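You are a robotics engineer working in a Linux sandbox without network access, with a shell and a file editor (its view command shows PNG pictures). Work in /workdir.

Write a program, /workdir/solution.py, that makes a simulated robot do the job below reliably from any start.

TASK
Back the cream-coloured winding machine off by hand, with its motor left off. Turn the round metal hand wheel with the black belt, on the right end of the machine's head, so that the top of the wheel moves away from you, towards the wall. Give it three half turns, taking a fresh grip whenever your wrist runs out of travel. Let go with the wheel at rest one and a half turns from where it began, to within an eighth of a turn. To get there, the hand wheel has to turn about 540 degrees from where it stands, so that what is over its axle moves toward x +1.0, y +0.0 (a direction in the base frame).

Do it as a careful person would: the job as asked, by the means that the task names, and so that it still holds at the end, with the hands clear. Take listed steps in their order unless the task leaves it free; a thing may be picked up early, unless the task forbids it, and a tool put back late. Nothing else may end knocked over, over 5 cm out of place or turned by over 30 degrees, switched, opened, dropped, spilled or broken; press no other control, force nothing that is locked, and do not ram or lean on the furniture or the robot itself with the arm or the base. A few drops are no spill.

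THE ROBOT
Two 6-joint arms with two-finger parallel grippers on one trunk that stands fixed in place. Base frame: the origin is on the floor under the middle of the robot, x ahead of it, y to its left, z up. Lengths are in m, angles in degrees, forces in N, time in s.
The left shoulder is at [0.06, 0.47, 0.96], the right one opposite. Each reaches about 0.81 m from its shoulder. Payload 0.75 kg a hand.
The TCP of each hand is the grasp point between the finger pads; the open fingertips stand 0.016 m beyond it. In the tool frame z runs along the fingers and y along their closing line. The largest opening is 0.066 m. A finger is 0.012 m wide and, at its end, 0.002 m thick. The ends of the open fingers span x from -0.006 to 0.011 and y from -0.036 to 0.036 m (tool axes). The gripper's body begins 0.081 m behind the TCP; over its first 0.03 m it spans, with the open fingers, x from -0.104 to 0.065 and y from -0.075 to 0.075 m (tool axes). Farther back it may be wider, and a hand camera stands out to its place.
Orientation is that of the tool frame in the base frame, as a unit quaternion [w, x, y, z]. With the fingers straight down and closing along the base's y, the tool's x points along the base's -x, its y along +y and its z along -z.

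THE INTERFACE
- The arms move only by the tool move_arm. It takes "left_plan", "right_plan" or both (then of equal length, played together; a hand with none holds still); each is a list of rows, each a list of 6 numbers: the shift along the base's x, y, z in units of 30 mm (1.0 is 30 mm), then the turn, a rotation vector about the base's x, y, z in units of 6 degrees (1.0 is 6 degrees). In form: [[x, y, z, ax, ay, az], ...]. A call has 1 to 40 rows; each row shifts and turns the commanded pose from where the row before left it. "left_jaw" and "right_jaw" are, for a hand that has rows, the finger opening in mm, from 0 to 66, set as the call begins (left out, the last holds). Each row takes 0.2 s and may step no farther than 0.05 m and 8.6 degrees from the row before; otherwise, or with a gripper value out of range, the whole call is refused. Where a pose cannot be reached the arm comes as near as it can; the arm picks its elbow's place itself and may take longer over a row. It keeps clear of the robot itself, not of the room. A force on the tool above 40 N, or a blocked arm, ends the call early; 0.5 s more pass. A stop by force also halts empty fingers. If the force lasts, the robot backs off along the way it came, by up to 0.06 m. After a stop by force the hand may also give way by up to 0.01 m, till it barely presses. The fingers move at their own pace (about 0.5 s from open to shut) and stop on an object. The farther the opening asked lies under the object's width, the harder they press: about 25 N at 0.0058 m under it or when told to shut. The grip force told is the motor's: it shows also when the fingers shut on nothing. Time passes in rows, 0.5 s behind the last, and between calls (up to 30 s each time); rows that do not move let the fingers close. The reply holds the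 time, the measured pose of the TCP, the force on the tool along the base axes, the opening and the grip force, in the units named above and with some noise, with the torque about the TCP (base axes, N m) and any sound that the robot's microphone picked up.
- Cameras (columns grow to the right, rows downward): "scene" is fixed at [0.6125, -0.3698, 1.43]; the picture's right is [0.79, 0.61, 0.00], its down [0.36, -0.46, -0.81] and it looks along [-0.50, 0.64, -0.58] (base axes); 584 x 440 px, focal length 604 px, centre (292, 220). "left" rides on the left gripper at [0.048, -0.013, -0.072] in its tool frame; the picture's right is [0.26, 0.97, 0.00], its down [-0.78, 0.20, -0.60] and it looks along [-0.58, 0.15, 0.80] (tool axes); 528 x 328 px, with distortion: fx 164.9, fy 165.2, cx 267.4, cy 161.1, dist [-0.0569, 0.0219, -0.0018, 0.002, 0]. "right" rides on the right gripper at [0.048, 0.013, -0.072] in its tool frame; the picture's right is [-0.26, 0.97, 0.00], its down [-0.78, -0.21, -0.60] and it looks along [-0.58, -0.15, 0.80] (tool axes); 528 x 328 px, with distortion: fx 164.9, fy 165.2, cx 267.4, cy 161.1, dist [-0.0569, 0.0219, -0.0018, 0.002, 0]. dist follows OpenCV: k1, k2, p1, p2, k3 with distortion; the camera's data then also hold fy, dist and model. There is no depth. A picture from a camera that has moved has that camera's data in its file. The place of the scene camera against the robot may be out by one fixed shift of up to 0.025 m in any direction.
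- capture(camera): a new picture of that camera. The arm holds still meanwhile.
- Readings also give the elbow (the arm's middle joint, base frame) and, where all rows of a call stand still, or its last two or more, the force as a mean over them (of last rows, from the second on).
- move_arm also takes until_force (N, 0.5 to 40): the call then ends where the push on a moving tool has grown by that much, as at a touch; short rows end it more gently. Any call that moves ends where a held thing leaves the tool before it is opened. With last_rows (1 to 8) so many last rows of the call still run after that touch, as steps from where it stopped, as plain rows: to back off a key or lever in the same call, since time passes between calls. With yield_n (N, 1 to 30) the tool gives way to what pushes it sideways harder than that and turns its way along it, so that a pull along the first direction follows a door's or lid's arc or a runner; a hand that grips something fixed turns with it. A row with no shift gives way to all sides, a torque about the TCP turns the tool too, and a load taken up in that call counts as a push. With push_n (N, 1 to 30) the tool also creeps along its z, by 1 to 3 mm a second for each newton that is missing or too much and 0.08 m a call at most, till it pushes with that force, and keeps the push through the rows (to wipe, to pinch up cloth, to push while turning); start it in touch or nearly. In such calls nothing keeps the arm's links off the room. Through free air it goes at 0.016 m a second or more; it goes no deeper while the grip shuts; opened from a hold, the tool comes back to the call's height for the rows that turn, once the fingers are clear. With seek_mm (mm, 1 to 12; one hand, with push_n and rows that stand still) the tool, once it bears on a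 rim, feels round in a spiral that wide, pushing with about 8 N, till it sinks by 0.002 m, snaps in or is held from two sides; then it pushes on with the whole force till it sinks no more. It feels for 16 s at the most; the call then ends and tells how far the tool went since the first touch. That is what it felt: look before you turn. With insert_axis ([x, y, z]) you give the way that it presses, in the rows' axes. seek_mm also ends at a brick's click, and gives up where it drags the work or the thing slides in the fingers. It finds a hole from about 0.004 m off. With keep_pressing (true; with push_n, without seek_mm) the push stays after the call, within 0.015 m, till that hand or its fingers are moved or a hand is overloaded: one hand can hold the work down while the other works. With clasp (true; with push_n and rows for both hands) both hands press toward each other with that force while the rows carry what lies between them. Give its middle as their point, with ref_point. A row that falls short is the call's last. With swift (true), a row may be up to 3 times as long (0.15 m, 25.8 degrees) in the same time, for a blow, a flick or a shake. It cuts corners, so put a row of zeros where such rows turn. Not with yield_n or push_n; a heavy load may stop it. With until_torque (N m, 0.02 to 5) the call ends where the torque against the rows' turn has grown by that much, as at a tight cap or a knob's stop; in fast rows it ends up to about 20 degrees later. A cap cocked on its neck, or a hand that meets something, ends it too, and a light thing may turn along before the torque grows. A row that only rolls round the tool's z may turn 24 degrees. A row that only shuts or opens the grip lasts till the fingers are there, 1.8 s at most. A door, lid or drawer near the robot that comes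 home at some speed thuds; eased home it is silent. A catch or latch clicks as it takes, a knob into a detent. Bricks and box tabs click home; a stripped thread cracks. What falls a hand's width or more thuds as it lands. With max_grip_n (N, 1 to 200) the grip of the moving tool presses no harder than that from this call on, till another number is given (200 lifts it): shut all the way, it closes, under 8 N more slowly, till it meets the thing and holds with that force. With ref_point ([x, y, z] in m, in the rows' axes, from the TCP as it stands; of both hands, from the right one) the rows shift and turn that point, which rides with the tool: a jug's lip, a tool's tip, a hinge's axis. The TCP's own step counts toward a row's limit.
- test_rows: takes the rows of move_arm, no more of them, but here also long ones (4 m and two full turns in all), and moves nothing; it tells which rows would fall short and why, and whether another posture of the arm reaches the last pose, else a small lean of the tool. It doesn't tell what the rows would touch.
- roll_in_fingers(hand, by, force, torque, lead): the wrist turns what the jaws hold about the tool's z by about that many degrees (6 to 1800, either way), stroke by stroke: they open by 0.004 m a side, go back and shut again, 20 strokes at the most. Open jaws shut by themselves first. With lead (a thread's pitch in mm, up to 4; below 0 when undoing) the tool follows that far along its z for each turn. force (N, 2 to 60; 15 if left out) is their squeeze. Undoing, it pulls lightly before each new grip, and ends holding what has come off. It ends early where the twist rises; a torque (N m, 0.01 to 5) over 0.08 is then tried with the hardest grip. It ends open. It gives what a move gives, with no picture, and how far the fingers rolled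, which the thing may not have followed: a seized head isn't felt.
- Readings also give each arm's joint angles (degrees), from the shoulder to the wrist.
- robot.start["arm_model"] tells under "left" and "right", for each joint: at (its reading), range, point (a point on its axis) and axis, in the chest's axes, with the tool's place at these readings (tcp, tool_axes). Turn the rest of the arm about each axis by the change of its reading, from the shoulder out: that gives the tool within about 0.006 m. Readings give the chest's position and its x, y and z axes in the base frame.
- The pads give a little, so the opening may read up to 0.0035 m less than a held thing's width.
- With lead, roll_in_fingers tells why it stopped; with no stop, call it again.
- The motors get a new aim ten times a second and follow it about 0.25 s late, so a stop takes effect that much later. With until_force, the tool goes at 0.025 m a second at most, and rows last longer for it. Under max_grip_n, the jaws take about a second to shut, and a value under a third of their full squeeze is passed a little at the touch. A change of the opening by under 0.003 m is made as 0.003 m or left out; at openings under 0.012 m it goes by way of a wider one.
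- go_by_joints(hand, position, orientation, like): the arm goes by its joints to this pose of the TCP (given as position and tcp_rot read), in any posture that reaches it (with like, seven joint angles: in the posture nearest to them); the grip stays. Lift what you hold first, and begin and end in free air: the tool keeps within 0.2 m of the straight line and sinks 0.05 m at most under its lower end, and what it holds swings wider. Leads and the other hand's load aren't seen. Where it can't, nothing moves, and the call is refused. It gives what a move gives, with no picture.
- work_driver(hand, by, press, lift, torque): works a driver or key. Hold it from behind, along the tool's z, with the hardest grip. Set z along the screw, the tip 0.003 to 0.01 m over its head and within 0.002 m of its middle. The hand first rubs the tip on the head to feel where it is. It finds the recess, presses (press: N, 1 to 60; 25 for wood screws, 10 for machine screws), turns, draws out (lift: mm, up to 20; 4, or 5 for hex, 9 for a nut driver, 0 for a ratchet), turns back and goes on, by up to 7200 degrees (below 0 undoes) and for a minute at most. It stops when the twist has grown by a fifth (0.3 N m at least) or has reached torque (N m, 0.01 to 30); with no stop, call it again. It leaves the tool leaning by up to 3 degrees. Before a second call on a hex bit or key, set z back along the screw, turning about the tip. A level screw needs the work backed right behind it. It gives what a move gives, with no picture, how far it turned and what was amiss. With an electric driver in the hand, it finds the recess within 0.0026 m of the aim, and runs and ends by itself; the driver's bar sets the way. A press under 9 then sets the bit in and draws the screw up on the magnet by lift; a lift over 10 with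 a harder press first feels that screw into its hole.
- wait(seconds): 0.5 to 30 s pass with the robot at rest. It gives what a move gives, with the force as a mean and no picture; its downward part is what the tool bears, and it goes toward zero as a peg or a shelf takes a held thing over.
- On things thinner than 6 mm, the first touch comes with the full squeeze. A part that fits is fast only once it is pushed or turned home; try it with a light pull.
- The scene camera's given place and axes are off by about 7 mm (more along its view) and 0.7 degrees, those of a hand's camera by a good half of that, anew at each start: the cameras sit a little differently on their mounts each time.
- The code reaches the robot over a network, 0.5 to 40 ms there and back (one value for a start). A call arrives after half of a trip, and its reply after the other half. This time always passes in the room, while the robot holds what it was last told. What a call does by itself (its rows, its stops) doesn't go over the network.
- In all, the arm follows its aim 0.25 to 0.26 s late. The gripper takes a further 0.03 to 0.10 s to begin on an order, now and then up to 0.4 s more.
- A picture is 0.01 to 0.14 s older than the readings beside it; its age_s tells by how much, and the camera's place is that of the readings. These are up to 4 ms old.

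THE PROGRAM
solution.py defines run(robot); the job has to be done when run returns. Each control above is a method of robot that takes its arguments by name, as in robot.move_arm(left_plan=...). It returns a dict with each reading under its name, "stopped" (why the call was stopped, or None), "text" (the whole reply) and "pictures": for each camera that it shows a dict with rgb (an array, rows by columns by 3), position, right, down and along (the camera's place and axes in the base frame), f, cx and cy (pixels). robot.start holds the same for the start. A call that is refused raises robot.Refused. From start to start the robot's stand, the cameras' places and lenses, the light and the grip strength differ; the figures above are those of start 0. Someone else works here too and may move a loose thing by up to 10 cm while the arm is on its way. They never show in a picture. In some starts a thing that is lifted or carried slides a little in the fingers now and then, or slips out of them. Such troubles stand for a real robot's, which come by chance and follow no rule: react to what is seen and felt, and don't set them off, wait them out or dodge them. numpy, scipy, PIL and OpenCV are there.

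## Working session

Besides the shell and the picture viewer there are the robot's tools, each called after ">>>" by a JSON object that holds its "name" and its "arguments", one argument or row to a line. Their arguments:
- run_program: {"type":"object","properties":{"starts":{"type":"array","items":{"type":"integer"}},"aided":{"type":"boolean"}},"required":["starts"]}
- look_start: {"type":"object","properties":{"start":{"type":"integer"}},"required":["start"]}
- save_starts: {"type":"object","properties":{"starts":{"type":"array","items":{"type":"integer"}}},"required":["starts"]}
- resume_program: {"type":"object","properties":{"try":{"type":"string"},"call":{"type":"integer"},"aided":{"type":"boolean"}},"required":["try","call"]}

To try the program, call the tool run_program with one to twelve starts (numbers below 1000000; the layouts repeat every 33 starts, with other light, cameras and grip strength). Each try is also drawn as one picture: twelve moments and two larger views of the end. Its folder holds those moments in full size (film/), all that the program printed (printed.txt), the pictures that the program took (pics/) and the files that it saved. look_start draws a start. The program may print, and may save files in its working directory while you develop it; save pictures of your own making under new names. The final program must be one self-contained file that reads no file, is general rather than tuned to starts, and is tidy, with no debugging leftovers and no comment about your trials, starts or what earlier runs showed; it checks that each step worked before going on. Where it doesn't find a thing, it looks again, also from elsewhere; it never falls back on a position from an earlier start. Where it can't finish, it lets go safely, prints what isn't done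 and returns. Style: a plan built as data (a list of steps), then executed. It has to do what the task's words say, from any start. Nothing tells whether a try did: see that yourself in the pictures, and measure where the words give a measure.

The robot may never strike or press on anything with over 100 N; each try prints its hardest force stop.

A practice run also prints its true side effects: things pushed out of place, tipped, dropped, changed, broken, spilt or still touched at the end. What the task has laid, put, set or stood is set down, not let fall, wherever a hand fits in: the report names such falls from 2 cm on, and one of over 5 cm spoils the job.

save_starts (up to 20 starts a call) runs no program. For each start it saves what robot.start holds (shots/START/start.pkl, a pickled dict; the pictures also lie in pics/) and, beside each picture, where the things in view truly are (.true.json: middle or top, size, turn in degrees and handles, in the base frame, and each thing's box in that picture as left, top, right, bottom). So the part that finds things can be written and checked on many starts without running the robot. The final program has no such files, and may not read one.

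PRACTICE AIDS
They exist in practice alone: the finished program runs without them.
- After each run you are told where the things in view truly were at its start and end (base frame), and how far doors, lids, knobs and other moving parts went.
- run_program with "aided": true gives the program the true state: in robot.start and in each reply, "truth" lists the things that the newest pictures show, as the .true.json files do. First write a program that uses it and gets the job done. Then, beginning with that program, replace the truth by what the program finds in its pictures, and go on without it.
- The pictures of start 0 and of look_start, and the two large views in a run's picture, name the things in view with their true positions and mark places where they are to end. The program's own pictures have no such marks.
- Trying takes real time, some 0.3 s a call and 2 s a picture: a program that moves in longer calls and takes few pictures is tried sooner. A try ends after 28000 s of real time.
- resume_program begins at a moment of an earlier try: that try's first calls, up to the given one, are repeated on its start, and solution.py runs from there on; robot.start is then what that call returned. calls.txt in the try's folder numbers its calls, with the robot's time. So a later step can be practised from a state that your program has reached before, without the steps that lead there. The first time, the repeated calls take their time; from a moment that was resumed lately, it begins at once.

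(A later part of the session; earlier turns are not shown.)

View /workdir/pics/big14.png

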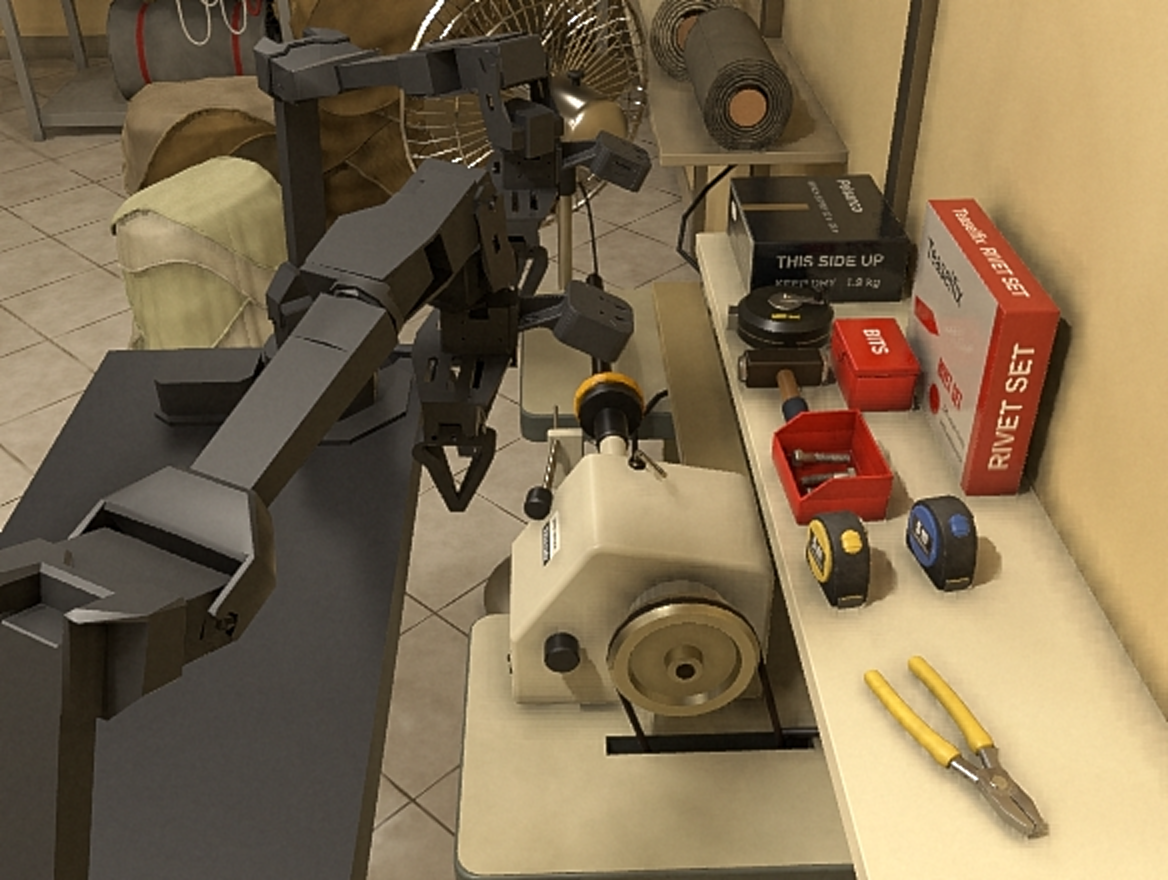

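View /workdir/pics/big18.png

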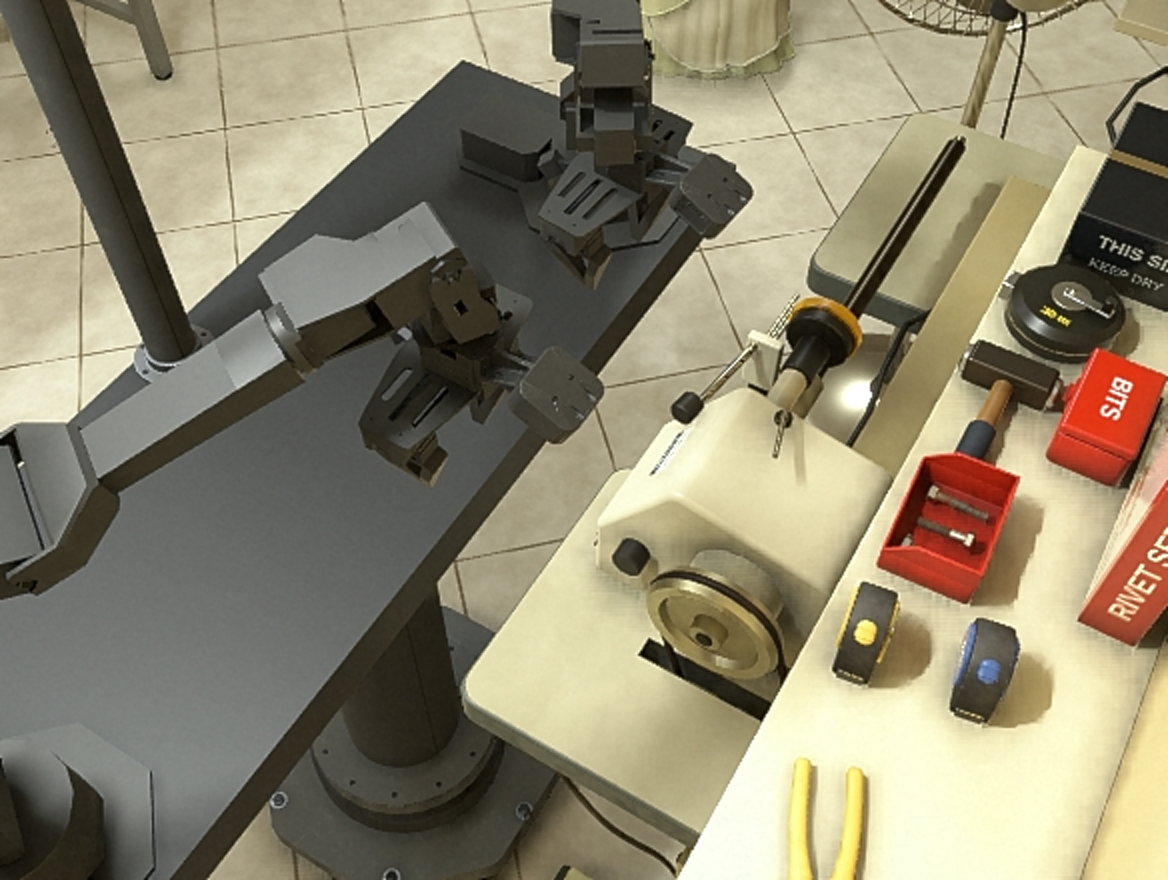

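```bash
cd /workdir; cat > tri.py <<'E'
import pickle, json, numpy as np
np.set_printoptions(precision=3, suppress=True, linewidth=200)
def cam(i):
    s=pickle.load(open(f'shots/{i}/start.pkl','rb'))
    t=json.load(open(f'shots/{i}/pics/000_scene.true.json'))
    w=np.array([th for th in t['things'] if th['name']=='hand wheel'][0]['centre'])
    return s['pictures']['scene'],w
def ray(i,u,v):
    p,w=cam(i)
    u=u/2;v=v/2
    d=p['along']+p['right']*(u-p['cx'])/p['f']+p['down']*(v-p['cy'])/p['f']
    return p['position']-w,d/np.linalg.norm(d)
def onz(i,u,v,z):
    o,d=ray(i,u,v); return o+d*(z-o[2])/d[2]
def tri(*obs):
    A=np.zeros((3,3));b=np.zeros(3)
    for o in obs:
        o,d=ray(*o);M=np.eye(3)-np.outer(d,d);A+=M;b+=M@o
    return np.linalg.solve(A,b)
print('hub',tri((14,684,670),(18,703,639)))
print('knob',tri((14,560,657),(18,626,560)))
print('slot corner',tri((14,607,754),(18,639,655)))
print('table corner',tri((14,458,868),(18,468,697)))
print('shelf edge',onz(14,860,878,0.083),onz(14,780,560,0.083),onz(18,672,878,.083),onz(18,880,520,.083))
print('plate edge', [onz(i,u,v,z)+cam(i)[1] for z in (0.03,0.045,0.06) for i,u,v in[(14,352,878),(18,160,878)]])
E
python3 tri.py
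```

```text
hub [ 0.009  0.011 -0.025]
knob [-0.108  0.07  -0.059]
slot corner [-0.063  0.022 -0.147]
table corner [-0.202 -0.105 -0.155]
shelf edge [ 0.089 -0.302  0.083] [0.095 0.039 0.083] [ 0.099 -0.24   0.083] [0.114 0.15  0.083]
plate edge [array([ 0.185, -0.238,  0.865]), array([ 0.185, -0.423,  0.865]), array([ 0.188, -0.25 ,  0.88 ]), array([ 0.192, -0.424,  0.88 ]), array([ 0.191, -0.261,  0.895]), array([ 0.199, -0.426,  0.895])]
```

```bash
cd /workdir; cat > kin.py <<'E'
import pickle, numpy as np
from scipy.spatial.transform import Rotation as Rot
from scipy.optimize import least_squares
np.set_printoptions(precision=3, suppress=True, linewidth=200)
s=pickle.load(open('shots/0/start.pkl','rb'))
M=s['arm_model']['right']; chest=np.array(s['chest position'])
def fk(q,pts=False):
    R=np.eye(3);t=np.zeros(3);P=[]
    for j in range(7):
        a=np.array(M['axis'][j]);p=np.array(M['point'][j])
        P.append(R@p+t+chest)
        if not a.any(): continue
        Rj=Rot.from_rotvec(a/np.linalg.norm(a)*np.radians(q[j]-M['at'][j])).as_matrix()
        t=R@(p-Rj@p)+t;R=R@Rj
    T=np.array(M['tool_axes']).T
    out=(R@np.array(M['tcp'])+t+chest,R@T)
    return out+(np.array(P),) if pts else out
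def ik(p,R,q0):
    def f(q):
        pp,RR=fk(q)
        return np.r_[(pp-p)*5,Rot.from_matrix(RR@R.T).as_rotvec(),q[2]]
    r=least_squares(f,q0);return r.x,np.abs(r.fun).max()
def tool(phi):
    z=np.array([0,1.,0]);x=-np.array([np.sin(np.radians(phi)),0,np.cos(np.radians(phi))])
    return np.c_[x,np.cross(z,x),z]
if __name__=='__main__':
  for w in ([.4,.06,.835],[.45,-.04,.835]):
    for back in (0.02,0.12):
      for q0 in ([40,0,0,90,-120,70,0],[40,0,0,90,120,70,0],[40,0,0,90,60,-70,0],[40,0,0,90,-60,-70,0])[::2]:
        for phi in (-155,-65,25):
            q,e=ik(np.array(w)-[0,back,0],tool(phi),np.array(q0,float));q0=q
            print(w,back,phi,q,round(e,4),fk(q,True)[2][[3,5]].ravel())
E
python3 kin.py
```

```text
[0.4, 0.06, 0.835] 0.02 -155 [  42.393   56.348    0.      87.383 -233.602   66.526   53.394] 0.0 [ 0.269 -0.279  1.077  0.4   -0.16   0.835]
[0.4, 0.06, 0.835] 0.02 -65 [  42.397   56.32     0.      87.405 -233.612   66.456  143.403] 0.0 [ 0.269 -0.279  1.077  0.4   -0.16   0.835]
[0.4, 0.06, 0.835] 0.02 25 [  42.383   56.328    0.      87.373 -233.704   66.458  233.457] 0.0 [ 0.269 -0.279  1.077  0.4   -0.16   0.835]
[0.4, 0.06, 0.835] 0.02 -155 [ 42.393  56.348  -0.     87.383 126.398  66.526  53.394] 0.0 [ 0.269 -0.279  1.077  0.4   -0.16   0.835]
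[0.4, 0.06, 0.835] 0.02 -65 [ 42.397  56.32   -0.     87.405 126.388  66.456 143.403] 0.0 [ 0.269 -0.279  1.077  0.4   -0.16   0.835]
[0.4, 0.06, 0.835] 0.02 25 [ 42.383  56.328   0.     87.373 126.296  66.458 233.457] 0.0 [ 0.269 -0.279  1.077  0.4   -0.16   0.835]
[0.4, 0.06, 0.835] 0.12 -155 [  31.745   50.474   -0.     103.77  -240.833   76.82    47.258] 0.0 [ 0.289 -0.328  1.105  0.4   -0.26   0.835]
[0.4, 0.06, 0.835] 0.12 -65 [  31.748   50.444   -0.     103.791 -240.835   76.749  137.265] 0.0 [ 0.289 -0.328  1.105  0.4   -0.26   0.835]
[0.4, 0.06, 0.835] 0.12 25 [  31.736   50.449   -0.     103.76  -240.919   76.744  227.307] 0.0 [ 0.289 -0.328  1.105  0.4   -0.26   0.835]
[0.4, 0.06, 0.835] 0.12 -155 [ 31.745  50.474  -0.    103.77  119.167  76.82   47.258] 0.0 [ 0.289 -0.328  1.105  0.4   -0.26   0.835]
[0.4, 0.06, 0.835] 0.12 -65 [ 31.748  50.444  -0.    103.791 119.165  76.749 137.265] 0.0 [ 0.289 -0.328  1.105  0.4   -0.26   0.835]
[0.4, 0.06, 0.835] 0.12 25 [ 31.736  50.449   0.    103.76  119.081  76.744 227.307] 0.0 [ 0.289 -0.328  1.105  0.4   -0.26   0.835]
[0.45, -0.04, 0.835] 0.02 -155 [  28.34    54.472    0.      92.341 -245.664   74.971   54.875] 0.0 [ 0.305 -0.338  1.086  0.45  -0.26   0.835]
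[0.45, -0.04, 0.835] 0.02 -65 [  28.342   54.443   -0.      92.364 -245.675   74.903  144.883] 0.0 [ 0.305 -0.338  1.086  0.45  -0.26   0.835]
[0.45, -0.04, 0.835] 0.02 25 [  28.333   54.451    0.      92.328 -245.757   74.908  234.929] 0.0 [ 0.305 -0.338  1.086  0.45  -0.26   0.835]
[0.45, -0.04, 0.835] 0.02 -155 [ 28.34   54.472  -0.     92.341 114.336  74.971  54.875] 0.0 [ 0.305 -0.338  1.086  0.45  -0.26   0.835]
[0.45, -0.04, 0.835] 0.02 -65 [ 28.342  54.443   0.     92.364 114.325  74.903 144.883] 0.0 [ 0.305 -0.338  1.086  0.45  -0.26   0.835]
[0.45, -0.04, 0.835] 0.02 25 [ 28.333  54.451  -0.     92.328 114.243  74.908 234.929] 0.0 [ 0.305 -0.338  1.086  0.45  -0.26   0.835]
[0.45, -0.04, 0.835] 0.12 -155 [  15.794   50.93    -0.     102.385 -255.776   83.013   50.764] 0.0 [ 0.32  -0.396  1.103  0.45  -0.36   0.835]
[0.45, -0.04, 0.835] 0.12 -65 [  15.796   50.9      0.     102.407 -255.782   82.946  140.772] 0.0 [ 0.32  -0.396  1.103  0.45  -0.36   0.835]
[0.45, -0.04, 0.835] 0.12 25 [  15.79    50.906   -0.     102.371 -255.857   82.948  230.809] 0.0 [ 0.32  -0.396  1.103  0.45  -0.36   0.835]
[0.45, -0.04, 0.835] 0.12 -155 [ 15.794  50.93   -0.    102.385 104.224  83.013  50.764] 0.0 [ 0.32  -0.396  1.103  0.45  -0.36   0.835]
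[0.45, -0.04, 0.835] 0.12 -65 [ 15.796  50.9    -0.    102.407 104.218  82.946 140.772] 0.0 [ 0.32  -0.396  1.103  0.45  -0.36   0.835]
[0.45, -0.04, 0.835] 0.12 25 [ 15.79   50.906   0.    102.371 104.143  82.948 230.809] 0.0 [ 0.32  -0.396  1.103  0.45  -0.36   0.835]
```

```bash
cd /workdir; cat > solution.py <<'E'
import numpy as np, pickle
from scipy.spatial.transform import Rotation as Rot
np.set_printoptions(precision=4, suppress=True, linewidth=200)
def tool(phi):
    z=np.array([0,1.,0]);x=-np.array([np.sin(np.radians(phi)),0,np.cos(np.radians(phi))])
    return Rot.from_matrix(np.c_[x,np.cross(z,x),z])
def rot(q): return Rot.from_quat([q[1],q[2],q[3],q[0]])
def quat(R):
    q=R.as_quat(); return [float(q[3]),float(q[0]),float(q[1]),float(q[2])]
LOG=[]
def show(tag,r):
    w=[t for t in r.get('truth',[]) if t['name']=='hand wheel'] if isinstance(r.get('truth'),list) else r.get('truth')
    print(tag,'t',r['t'],r['stopped'],r['right_position'],r['right_tcp_rot'],r['right_joint angles'],'F',r['right_contact_force'],r['right_ft_torque'],r['right_width'],r['right_finger_force'],list(r.get('pictures',{})), w and w[0].get('now'))
    LOG.append((tag,r))
class Arm:
    def __init__(s,robot):
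        s.robot=robot;s.r=robot.start;s.p=np.array(s.r['right_position']);s.R=rot(s.r['right_tcp_rot'])
    def go(s,p,R,tag='',step=0.025,ang=7,hold=2,**k):
        d=np.array(p)-s.p;v=np.degrees((R*s.R.inv()).as_rotvec())
        n=int(max(1,np.ceil(np.linalg.norm(d)/step),np.ceil(np.linalg.norm(v)/ang)))
        rows=[list(np.r_[d/n/0.03,v/n/6])]*n+[[0.]*6]*hold
        s.r=s.robot.move_arm(right_plan=rows,**k);s.p=np.array(p);s.R=R
        show(tag,s.r)
        print('    err',np.array(s.r['right_position'])-s.p,np.degrees((rot(s.r['right_tcp_rot'])*R.inv()).as_rotvec()))
        return s.r
def run(robot):
    print(robot.start['truth'])
    w=np.array([t for t in robot.start['truth'] if t['name']=='hand wheel'][0]['centre'])
    a=Arm(robot)
    a.go([0.33,-0.22,1.16],a.R,'out')
    print(a.r['text'])
    p=np.array([0.36,-0.15,1.12]);R=tool(-90)
    r=robot.go_by_joints(hand='right',position=list(p),orientation=quat(R),like=[20,0,0,60,-90,-70,-60])
    show('flip',r);print(r['text'])
    a.p=p;a.R=R
    a.go([w[0]-0.01,w[1]-0.14,1.02],R,'above')
    show('cap',robot.capture(camera='right'));show('cap',robot.capture(camera='scene'))
    a.go([w[0]-0.01,w[1]-0.14,w[2]+0.01],R,'down')
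    show('cap',robot.capture(camera='right'));show('cap',robot.capture(camera='scene'))
    a.go([w[0],w[1]-0.08,w[2]+0.01],R,'near')
    show('cap',robot.capture(camera='right'));show('cap',robot.capture(camera='scene'))
    for phi in (-135,-45,0):
        a.go(a.p,tool(phi),'roll')
        show('cap',robot.capture(camera='right'));show('cap',robot.capture(camera='scene'))
    pickle.dump(LOG,open('log.pkl','wb'))
E
```

```text
(no output)
```

>>> {"name": "run_program", "arguments": {
  "starts": [14],
  "aided": true
}}

```text
start 14: the program crashed; ended at 9 s after 4 calls; force stops 0; side effects: none; picture: runs/003_start14/film.png
truly, at the start (base frame, m): hand wheel middle [0.45, 0.01, 0.835], turned to 0.0 degrees (shut 0.0, open 360.0); long hex bolt middle [0.6, 0.183, 0.929], turned 93.0 degrees; short hex bolt middle [0.597, 0.116, 0.929], turned 87.0 degrees; red parts tray middle [0.6, 0.149, 0.944], turned -87.0 degrees; medium hex bolt middle [0.601, 0.149, 0.929], turned -90.0 degrees; tape measure middle [0.58, 0.012, 0.951], turned -82.0 degrees; short hammer middle [0.59, 0.292, 0.935], turned -90.0 degrees; pliers middle [0.623, -0.183, 0.926], turned -70.0 degrees; tape measure middle [0.675, 0.03, 0.951], turned -80.0 degrees; bit case snap lid middle [0.684, 0.335, 0.969], turned to -0.0 degrees (shut 0.0, open 100.0); long measuring tape middle [0.605, 0.456, 0.95], turned -10.0 degrees
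truly, at the end (base frame, m): hand wheel middle [0.45, 0.01, 0.835], turned to 0.0 degrees (shut 0.0, open 360.0); pliers middle [0.623, -0.183, 0.926], turned -70.0 degrees; tape measure middle [0.58, 0.012, 0.951], turned -82.0 degrees; tape measure middle [0.675, 0.03, 0.951], turned -80.0 degrees; short hex bolt middle [0.597, 0.116, 0.929], turned 87.0 degrees; red parts tray middle [0.6, 0.149, 0.944], turned -87.0 degrees; medium hex bolt middle [0.601, 0.149, 0.929], turned -90.0 degrees; long hex bolt middle [0.6, 0.183, 0.929], turned 93.0 degrees; short hammer middle [0.59, 0.292, 0.935], turned -90.0 degrees; bit case snap lid middle [0.684, 0.335, 0.969], turned to -0.0 degrees (shut 0.0, open 100.0)
truly, parts that move: hand wheel turns from 0 (shut) to 360 (open) degrees: 0 at the start, 0 to 0 on the way, 0 at the end; bit case snap lid turns from 0 (shut) to 100 (open) degrees: -0 at the start, -0 to -0 on the way, -0 at the end
r_force: 0.1
left_joint angles: [49.9, 6.9, 0.0, 68.8, 0.1, 104.9, 49.8]
left_elbow: [0.1212, 0.397, 1.2508]
right_position: [0.3343, -0.2155, 1.1558]
right_tcp_rot: [-0.009, 0.0, 1.0, -0.007]
right_contact_force: [11.6, 12.9, 9.4]
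right_mean force: [12.59, 12.43, 9.45]
right_ft_torque: [0.25, -0.4, -0.07]
right_width: 0.066
right_finger_force: 0.1
right_joint angles: [42.8, 7.5, 0.0, 61.9, 0.1, 112.0, 42.8]
right_elbow: [0.1321, -0.403, 1.2499]
right joints allow a turn about the tool's z of: [130.0, -210.0]
chest position: [-0.0001, -0.0001, 0.96]
chest axes: [[1.0, 0.0, 0.0], [0.0, 1.0, 0.0], [0.0, 0.0, 1.0]]
flip t 6.6 None [0.3646, -0.1478, 1.1065] [-0.701, 0.713, -0.012, -0.011] [21.9, 1.5, 0.0, 118.2, -79.5, -70.5, -29.6] F [10.7, 7.0, -2.2] [-0.13, 0.07, -0.47] 0.066 0.1 [] 0.0
t: 6.6
left_position: [0.3072, 0.1761, 1.125]
left_tcp_rot: [-0.003, 0.001, 1.0, 0.004]
left_contact_force: [-0.9, 0.2, -0.5]
left_ft_torque: [-0.03, -0.09, 0.03]
left_width: 0.066
left_finger_force: 0.0
left_joint angles: [49.9, 6.9, 0.0, 68.7, 0.1, 104.9, 49.8]
left_elbow: [0.1212, 0.397, 1.2508]
right_position: [0.3646, -0.1478, 1.1065]
right_tcp_rot: [-0.701, 0.713, -0.012, -0.011]
right_contact_force: [10.7, 7.0, -2.2]
right_ft_torque: [-0.13, 0.07, -0.47]
right_width: 0.066
right_finger_force: 0.1
right_joint angles: [21.9, 1.5, 0.0, 118.2, -79.5, -70.5, -29.6]
right_elbow: [0.1219, -0.4449, 1.258]
chest position: [-0.0001, -0.0001, 0.96]
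chest axes: [[1.0, 0.0, 0.0], [0.0, 1.0, 0.0], [0.0, 0.0, 1.0]]
above t 8.7 None [0.4368, -0.1307, 1.0118] [-0.702, 0.713, -0.005, -0.006] [20.3, 23.7, 0.0, 107.1, -77.2, -74.3, -41.6] F [-12.8, -3.9, 3.5] [-0.41, -0.03, -0.25] 0.066 0.1 [] 0.0
    err [-0.0032 -0.0007 -0.0082] [-0.8908  0.8908  0.081 ]
Traceback (most recent call last):
  File "solution.py", line 37, in run
    show('cap',robot.capture(camera='right'));show('cap',robot.capture(camera='scene'))
    ~~~~^^^^^^^^^^^^^^^^^^^^^^^^^^^^^^^^^^^^^
  File "solution.py", line 13, in show
    print(tag,'t',r['t'],r['stopped'],r['right_position'],r['right_tcp_rot'],r['right_joint angles'],'F',r['right_contact_force'],r['right_ft_torque'],r['right_width'],r['right_finger_force'],list(r.get('pictures',{})), w and w[0].get('now'))
                  ~^^^^^
KeyError: 't'
```

```bash
cd /workdir; python3 - <<'E'
s=open('solution.py').read()
s=s.replace("def show(tag,r):\n","def show(tag,r):\n    if 't' not in r:\n        print(tag,list(r),r['text'][:200]);LOG.append((tag,r));return\n")
s=s.replace("    print(robot.start['truth'])\n","").replace("    print(a.r['text'])\n","").replace(";print(r['text'])","")
open('solution.py','w').write(s)
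E
```

```text
(no output)
```

>>> {"name": "run_program", "arguments": {
  "starts": [14],
  "aided": true
}}

```text
start 14: the program ran to its end; ended at 21 s after 20 calls; force stops 0; side effects: none; picture: runs/004_start14/film.png
truly, at the start (base frame, m): hand wheel middle [0.45, 0.01, 0.835], turned to 0.0 degrees (shut 0.0, open 360.0); long hex bolt middle [0.6, 0.183, 0.929], turned 93.0 degrees; short hex bolt middle [0.597, 0.116, 0.929], turned 87.0 degrees; red parts tray middle [0.6, 0.149, 0.944], turned -87.0 degrees; medium hex bolt middle [0.601, 0.149, 0.929], turned -90.0 degrees; tape measure middle [0.58, 0.012, 0.951], turned -82.0 degrees; short hammer middle [0.59, 0.292, 0.935], turned -90.0 degrees; pliers middle [0.623, -0.183, 0.926], turned -70.0 degrees; tape measure middle [0.675, 0.03, 0.951], turned -80.0 degrees; bit case snap lid middle [0.684, 0.335, 0.969], turned to -0.0 degrees (shut 0.0, open 100.0); long measuring tape middle [0.605, 0.456, 0.95], turned -10.0 degrees
truly, at the end (base frame, m): hand wheel middle [0.45, 0.01, 0.835], turned to 0.0 degrees (shut 0.0, open 360.0); tape measure middle [0.58, 0.012, 0.951], turned -82.0 degrees; pliers middle [0.623, -0.183, 0.926], turned -70.0 degrees; short hex bolt middle [0.597, 0.116, 0.929], turned 87.0 degrees; tape measure middle [0.675, 0.03, 0.951], turned -80.0 degrees; red parts tray middle [0.6, 0.149, 0.944], turned -87.0 degrees; medium hex bolt middle [0.601, 0.149, 0.929], turned -90.0 degrees; long hex bolt middle [0.6, 0.183, 0.929], turned 93.0 degrees; short hammer middle [0.59, 0.292, 0.935], turned -90.0 degrees; bit case snap lid middle [0.684, 0.335, 0.969], turned to -0.0 degrees (shut 0.0, open 100.0); long measuring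 tape middle [0.605, 0.456, 0.95], turned -10.0 degrees
truly, parts that move: hand wheel turns from 0 (shut) to 360 (open) degrees: 0 at the start, 0 to 0 on the way, 0 at the end; bit case snap lid turns from 0 (shut) to 100 (open) degrees: -0 at the start, -0 to -0 on the way, -0 at the end
0.009, 0.0, 1.0, -0.007] [42.8, 7.5, 0.0, 61.9, 0.1, 112.0, 42.8] F [11.6, 12.9, 9.4] [0.25, -0.4, -0.07] 0.066 0.1 [] 0.0
    err [ 0.0043  0.0045 -0.0042] [-0.2302  0.6867 -0.1173]
flip t 6.6 None [0.3646, -0.1478, 1.1065] [-0.701, 0.713, -0.012, -0.011] [21.9, 1.5, 0.0, 118.2, -79.5, -70.5, -29.6] F [10.7, 7.0, -2.2] [-0.13, 0.07, -0.47] 0.066 0.1 [] 0.0
above t 8.7 None [0.4368, -0.1307, 1.0118] [-0.702, 0.713, -0.005, -0.006] [20.3, 23.7, 0.0, 107.1, -77.2, -74.3, -41.6] F [-12.8, -3.9, 3.5] [-0.41, -0.03, -0.25] 0.066 0.1 [] 0.0
    err [-0.0032 -0.0007 -0.0082] [-0.8908  0.8908  0.081 ]
cap ['stopped', 'text', 'taken', 'truth', 'pictures'] taken
cap ['stopped', 'text', 'taken', 'truth', 'pictures'] taken
down t 11.3 None [0.436, -0.1307, 0.837] [-0.702, 0.712, -0.004, -0.006] [20.4, 49.7, 0.0, 103.8, -72.0, -80.4, -64.1] F [-9.3, -3.4, 8.9] [-0.52, 0.02, -0.14] 0.066 0.1 [] 0.0
    err [-0.004  -0.0007 -0.008 ] [-0.8104  0.8104  0.1621]
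cap ['stopped', 'text', 'taken', 'truth', 'pictures'] taken
cap ['stopped', 'text', 'taken', 'truth', 'pictures'] taken
near t 12.9 None [0.4466, -0.0734, 0.8389] [-0.705, 0.71, -0.002, -0.004] [27.0, 52.7, 0.0, 95.2, -67.0, -75.7, -60.2] F [-9.9, -7.4, 8.7] [0.31, -0.07, 0.3] 0.066 0.1 [] 0.0
    err [-0.0034 -0.0034 -0.0061] [-0.4049  0.4859  0.162 ]
cap ['stopped', 'text', 'taken', 'truth', 'pictures'] taken
cap ['stopped', 'text', 'taken', 'truth', 'pictures'] taken
roll t 15.3 None [0.4477, -0.0722, 0.838] [-0.653, 0.658, 0.268, 0.263] [27.0, 52.9, 0.0, 94.7, -67.0, -75.6, -104.7] F [-9.6, -5.4, 8.4] [-0.07, 0.05, -0.04] 0.066 0.1 [] 0.0
    err [-0.0023 -0.0022 -0.007 ] [-0.5293  0.9007  0.2192]
cap ['stopped', 'text', 'taken', 'truth', 'pictures'] taken
cap ['stopped', 'text', 'taken', 'truth', 'pictures'] taken
roll t 18.8 None [0.4481, -0.072, 0.8375] [-0.649, 0.655, -0.275, -0.273] [27.1, 53.0, 0.0, 94.7, -66.9, -75.4, -15.0] F [-5.2, -2.1, 4.1] [-0.07, -0.07, -0.04] 0.066 0.0 [] 0.0
    err [-0.0019 -0.002  -0.0075] [-0.5111  0.5887  0.0363]
cap ['stopped', 'text', 'taken', 'truth', 'pictures'] taken
cap ['stopped', 'text', 'taken', 'truth', 'pictures'] taken
roll t 21.2 None [0.4477, -0.0718, 0.8371] [0.495, -0.501, 0.504, 0.5] [27.1, 53.0, 0.0, 94.7, -67.1, -75.4, 29.9] F [-4.5, -2.0, 4.2] [-0.01, -0.02, 0.05] 0.066 0.1 [] 0.0
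    err [-0.0023 -0.0018 -0.0079] [-0.5729  0.4584  0.1146]
cap ['stopped', 'text', 'taken', 'truth', 'pictures'] taken
cap ['stopped', 'text', 'taken', 'truth', 'pictures'] taken
```

```bash
cd /workdir; ls runs/004_start14 runs/004_start14/*/; cat runs/004_start14/calls.txt | cut -c1-200; python3 - <<'E'
import pickle,cv2,numpy as np,glob
L=pickle.load(open(glob.glob('runs/004_start14/**/log.pkl',recursive=True)[0],'rb'))
R=[r['pictures']['right']['rgb'][:,:,::-1] for t,r in L if 'right' in r.get('pictures',{})]
S=[r['pictures']['scene']['rgb'][:,:,::-1] for t,r in L if 'scene' in r.get('pictures',{})]
cv2.imwrite('pics/a.png',cv2.resize(np.vstack([np.hstack(R[i*2:i*2+2]) for i in range(3)]),None,fx=1.5,fy=1.5,interpolation=cv2.INTER_CUBIC))
cv2.imwrite('pics/b.png',np.vstack([np.hstack(S[i*3:i*3+3]) for i in range(2)]))
E
```

```text
runs/004_start14:
calls.txt
film
film.png
log.pkl
pics
printed.txt
solution.py

runs/004_start14/film/:
00_0s.png
01_7s.png
02_7s.png
03_9s.png
04_11s.png
05_13s.png
06_13s.png
07_15s.png
08_19s.png
09_21s.png
10_21s.png
11_21s.png

runs/004_start14/pics/:
000_left.json
000_left.png
000_right.json
000_right.png
000_scene.json
000_scene.png
005_right.json
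005_right.png
006_scene.json
006_scene.png
008_right.json
008_right.png
009_scene.json
009_scene.png
011_right.json
011_right.png
012_scene.json
012_scene.png
014_right.json
014_right.png
015_scene.json
015_scene.png
017_right.json
017_right.png
018_scene.json
018_scene.png
020_right.json
020_right.png
021_scene.json
021_scene.png
1 2.1 s move_arm
2 6.6 s go_by_joints
3 8.7 s move_arm
4 8.8 s capture
5 8.8 s capture
6 11.3 s move_arm
7 11.3 s capture
8 11.4 s capture
9 12.9 s move_arm
10 12.9 s capture
11 12.9 s capture
12 15.3 s move_arm
13 15.3 s capture
14 15.3 s capture
15 18.8 s move_arm
16 18.8 s capture
17 18.9 s capture
18 21.2 s move_arm
19 21.2 s capture
20 21.2 s capture
```

View /workdir/pics/a.png

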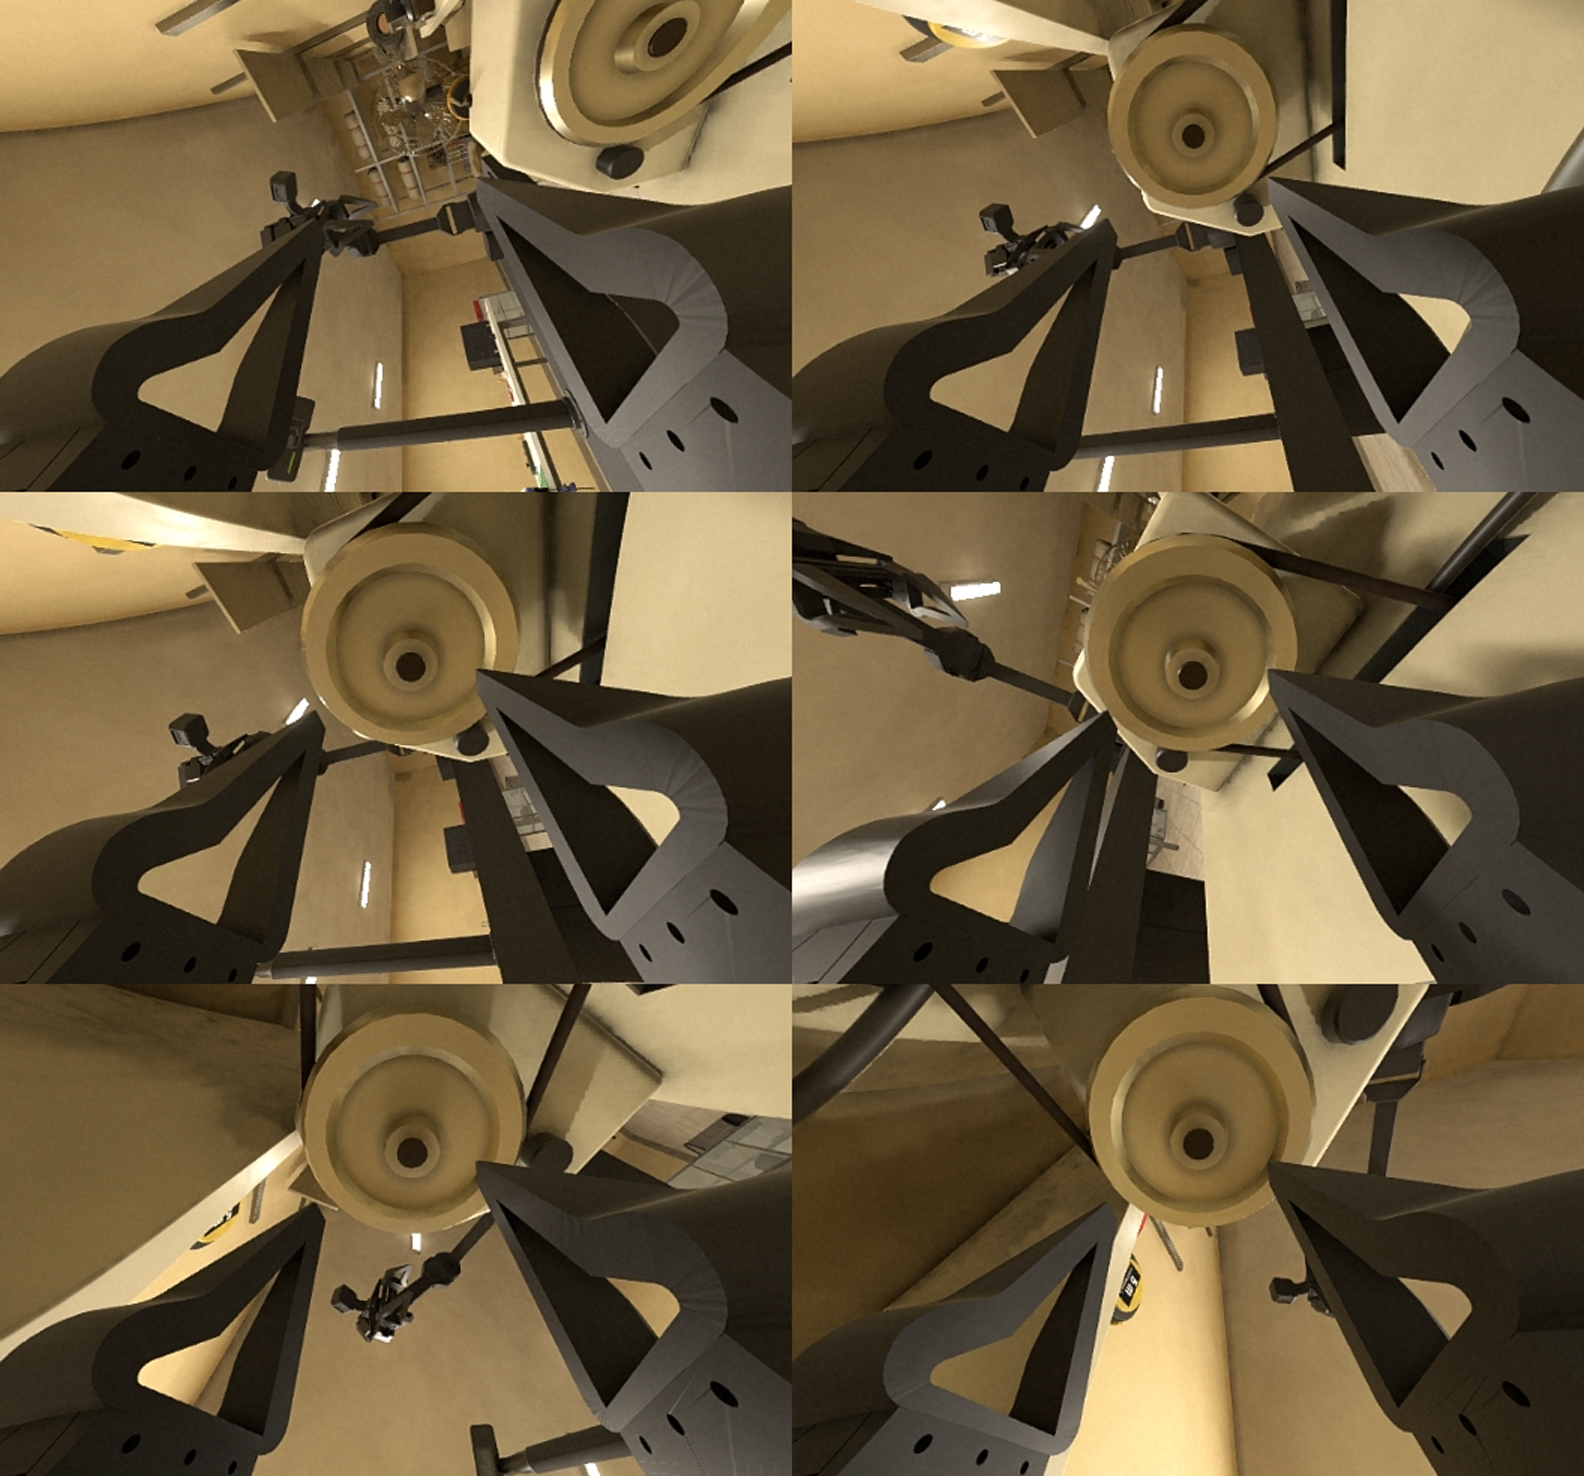

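View /workdir/pics/b.png

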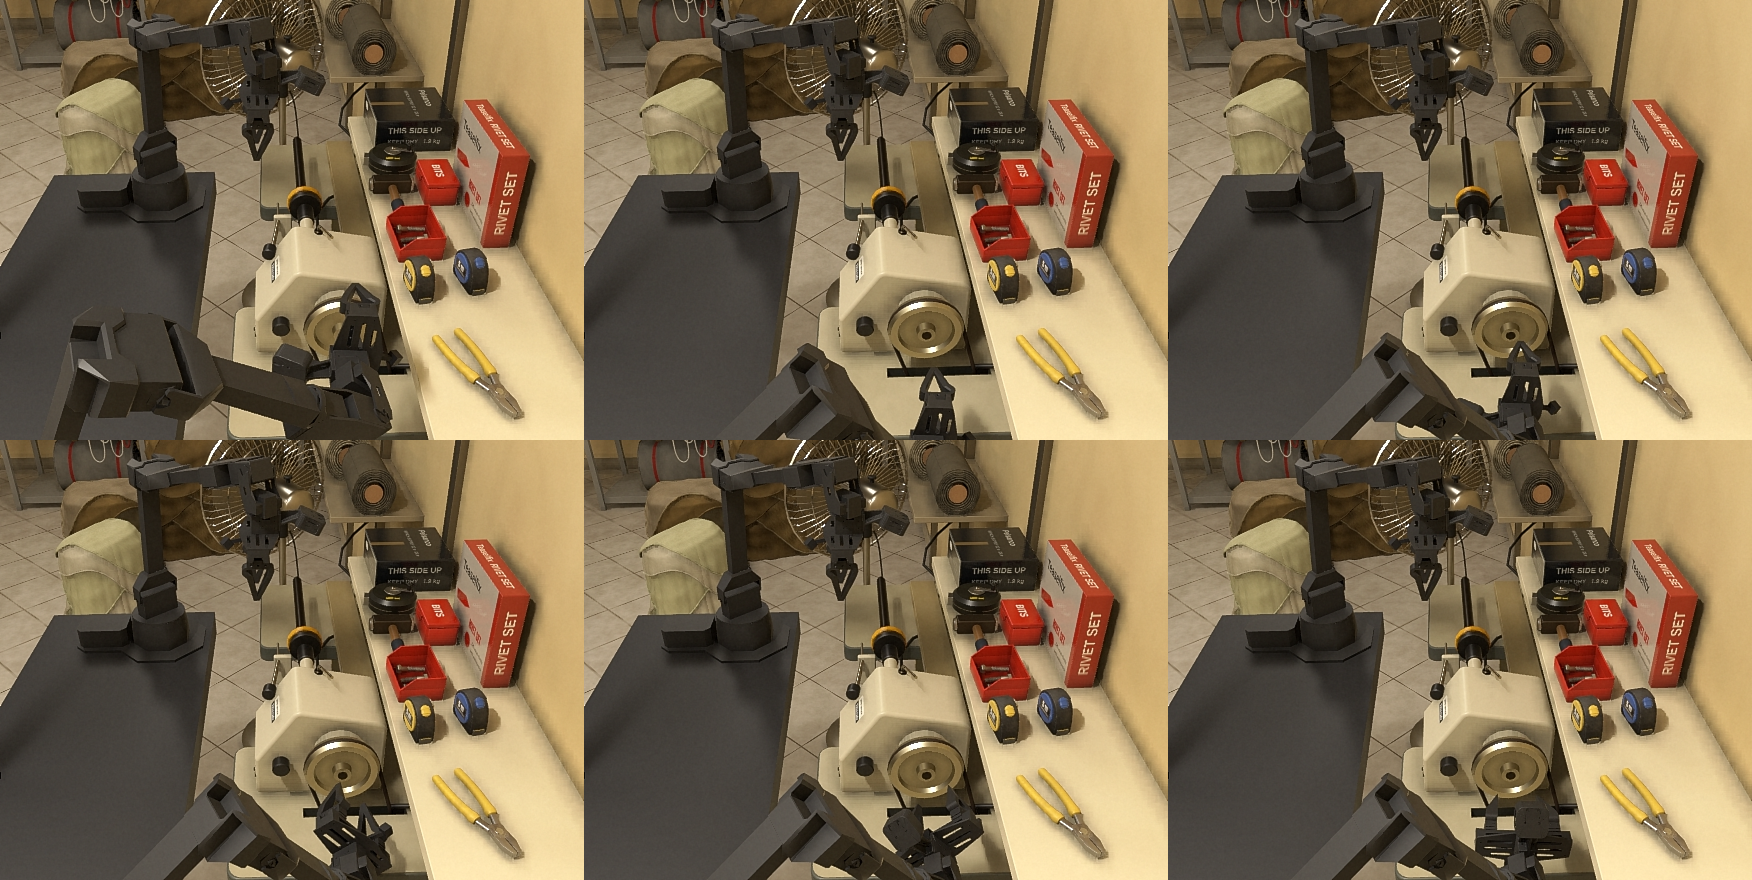

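```bash
cd /workdir; cat > geo.py <<'E'
import pickle,cv2,numpy as np,glob
np.set_printoptions(precision=4, suppress=True, linewidth=200)
L=pickle.load(open('runs/004_start14/log.pkl','rb'))
R=[r['pictures']['right'] for t,r in L if 'right' in r.get('pictures',{})]
ims=[]
for p,(u,v) in zip(R,[(444,40),(268,85),(273,105),(267,105),(274,105),(268,105)]):
    im=cv2.copyMakeBorder(p['rgb'][:,:,::-1],100,100,100,100,0)
    ims.append(cv2.resize(im[v+100-95:v+100+75,u+100-85:u+100+85],None,fx=3,fy=3,interpolation=cv2.INTER_CUBIC))
cv2.imwrite('pics/a.png',np.vstack([np.hstack(ims[:3]),np.hstack(ims[3:])]))
A=np.zeros((3,3));b=np.zeros(3);rays=[]
for p,(u,v) in zip(R,[(444,24),(268,91),(273,116),(267,122),(274,112),(270,106)]):
    g=p['rgb'].astype(float).mean(2)
    m=(g<60).astype(np.uint8);n,lab,st,c=cv2.connectedComponentsWithStats(m)
    k=lab[v,u];c=c[k]
    K=np.array([[p['f'],0,p['cx']],[0,p['fy'],p['cy']],[0,0,1]])
    x=cv2.undistortPoints(c.reshape(1,1,2),K,p['dist']).ravel()
    d=p['along']+p['right']*x[0]+p['down']*x[1];d/=np.linalg.norm(d)
    M=np.eye(3)-np.outer(d,d);A+=M;b+=M@p['position'];rays.append((p['position'],d));print(c,st[k])
X=np.linalg.solve(A,b);print(X)
for o,d in rays: print(o+d*((X-o)@d)-X)
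E
python3 geo.py
```

```text
[444.5425  24.3885] [432  12  26  26 435]
[267.1809  90.4573] [260  83  15  16 199]
[273.4268 116.1688] [264 107  20  20 314]
[266.9663 121.9259] [258 113  19  19 297]
[274.3776 111.8308] [265 102  20  21 331]
[270.4801 106.0455] [260  96  21  21 352]
[ 0.4441 -0.0097  0.8338]
[0.008  0.0017 0.0004]
[-0.0037 -0.0009  0.001 ]
[-0.0015 -0.0006  0.0006]
[-0.0028 -0.0009  0.0005]
[-0.0001  0.0002 -0.0007]
[ 0.      0.0006 -0.0019]
```

View /workdir/pics/a.png

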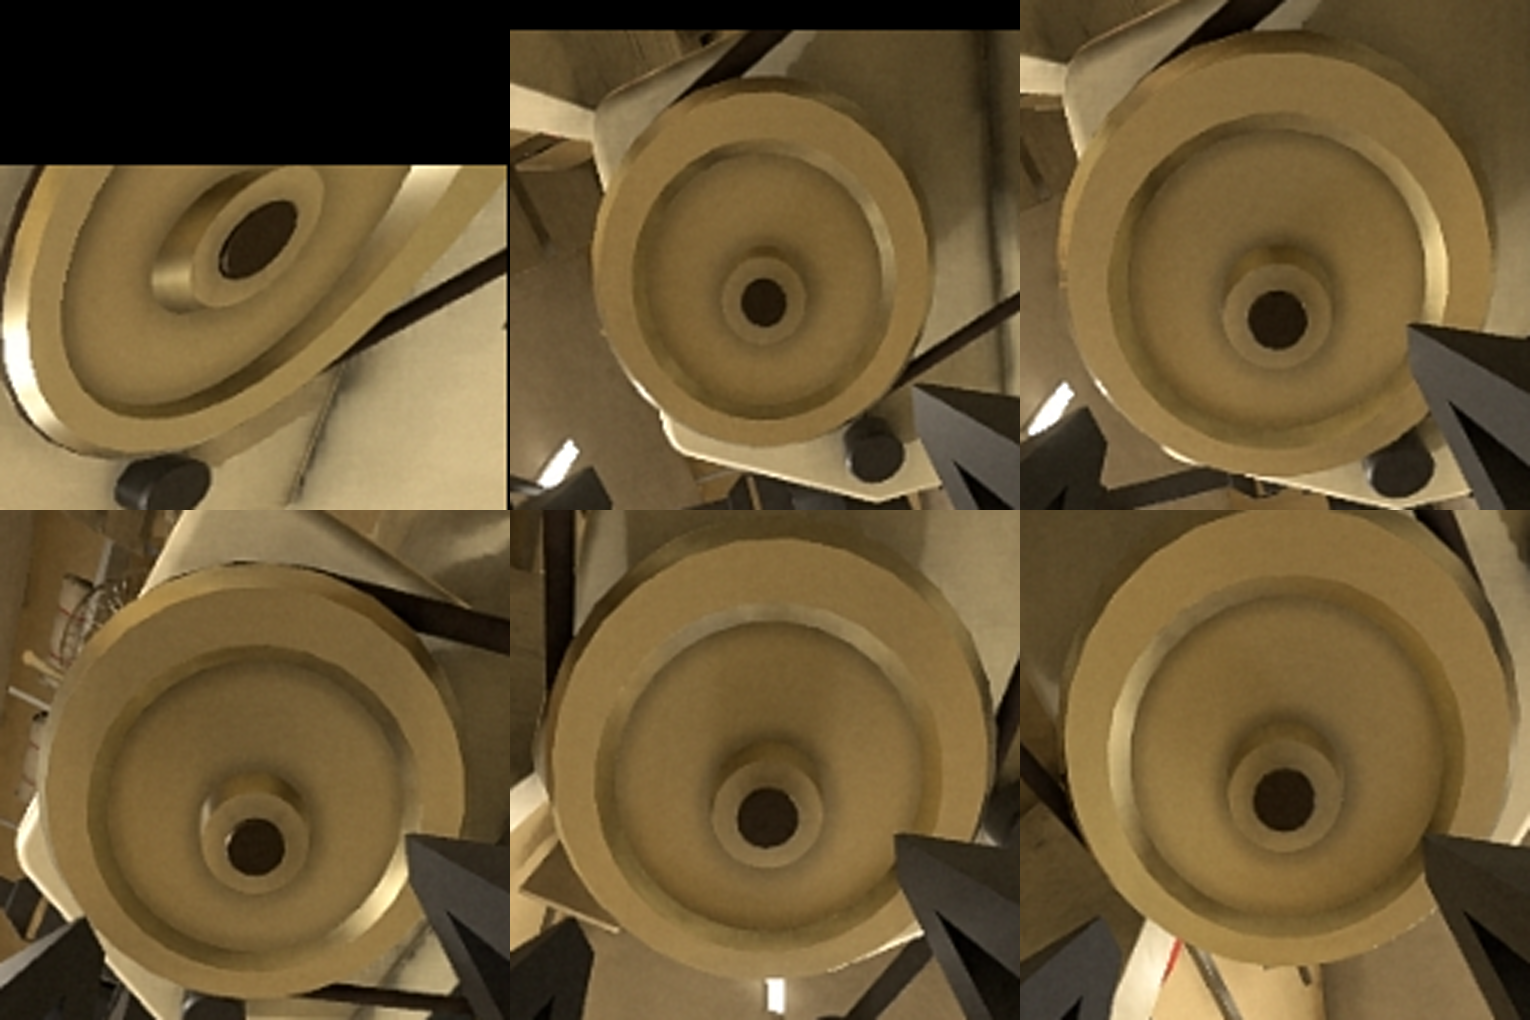

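```bash
cd /workdir; python3 - <<'E'
s=open('solution.py').read()
s=s[:s.index("    a.go([w[0]-0.01,w[1]-0.14,1.02]")]
s+='''    a.go([w[0]-0.01,w[1]-0.14,1.02],R,'above')
    a.go([w[0]-0.01,w[1]-0.14,w[2]+0.01],R,'down')
    g=np.array([0.4460,-0.0097,0.8338])+[0.002,0.002,0.0075]
    a.go(g-[0,0.05,0],tool(-150),'near',right_jaw=50)
    show('cap',robot.capture(camera='right'));show('cap',robot.capture(camera='scene'))
    a.go(g-[0,0.008,0],tool(-150),'in',step=0.01)
    show('cap',robot.capture(camera='right'));show('cap',robot.capture(camera='scene'))
    for k in range(3):
        a.go(a.p,a.R,'shut',right_jaw=0,hold=4)
        show('cap',robot.capture(camera='right'))
        for phi in (-120,-90,-60,-30,0):
            a.go(a.p,tool(phi),'roll')
            show('cap',robot.capture(camera='right'))
        a.go(a.p,a.R,'open',right_jaw=50,hold=4)
        show('cap',robot.capture(camera='right'))
        a.go(a.p,tool(-150),'back')
        show('cap',robot.capture(camera='right'))
    a.go(g-[0,0.08,0],tool(-90),'out')
    pickle.dump(LOG,open('log.pkl','wb'))
'''
s=s.replace("print(tag,list(r),r['text'][:200])","print(tag,[t['now'] for t in r['truth'] if t['name']=='hand wheel'])")
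open('solution.py','w').write(s)
E
```

```text
(no output)
```

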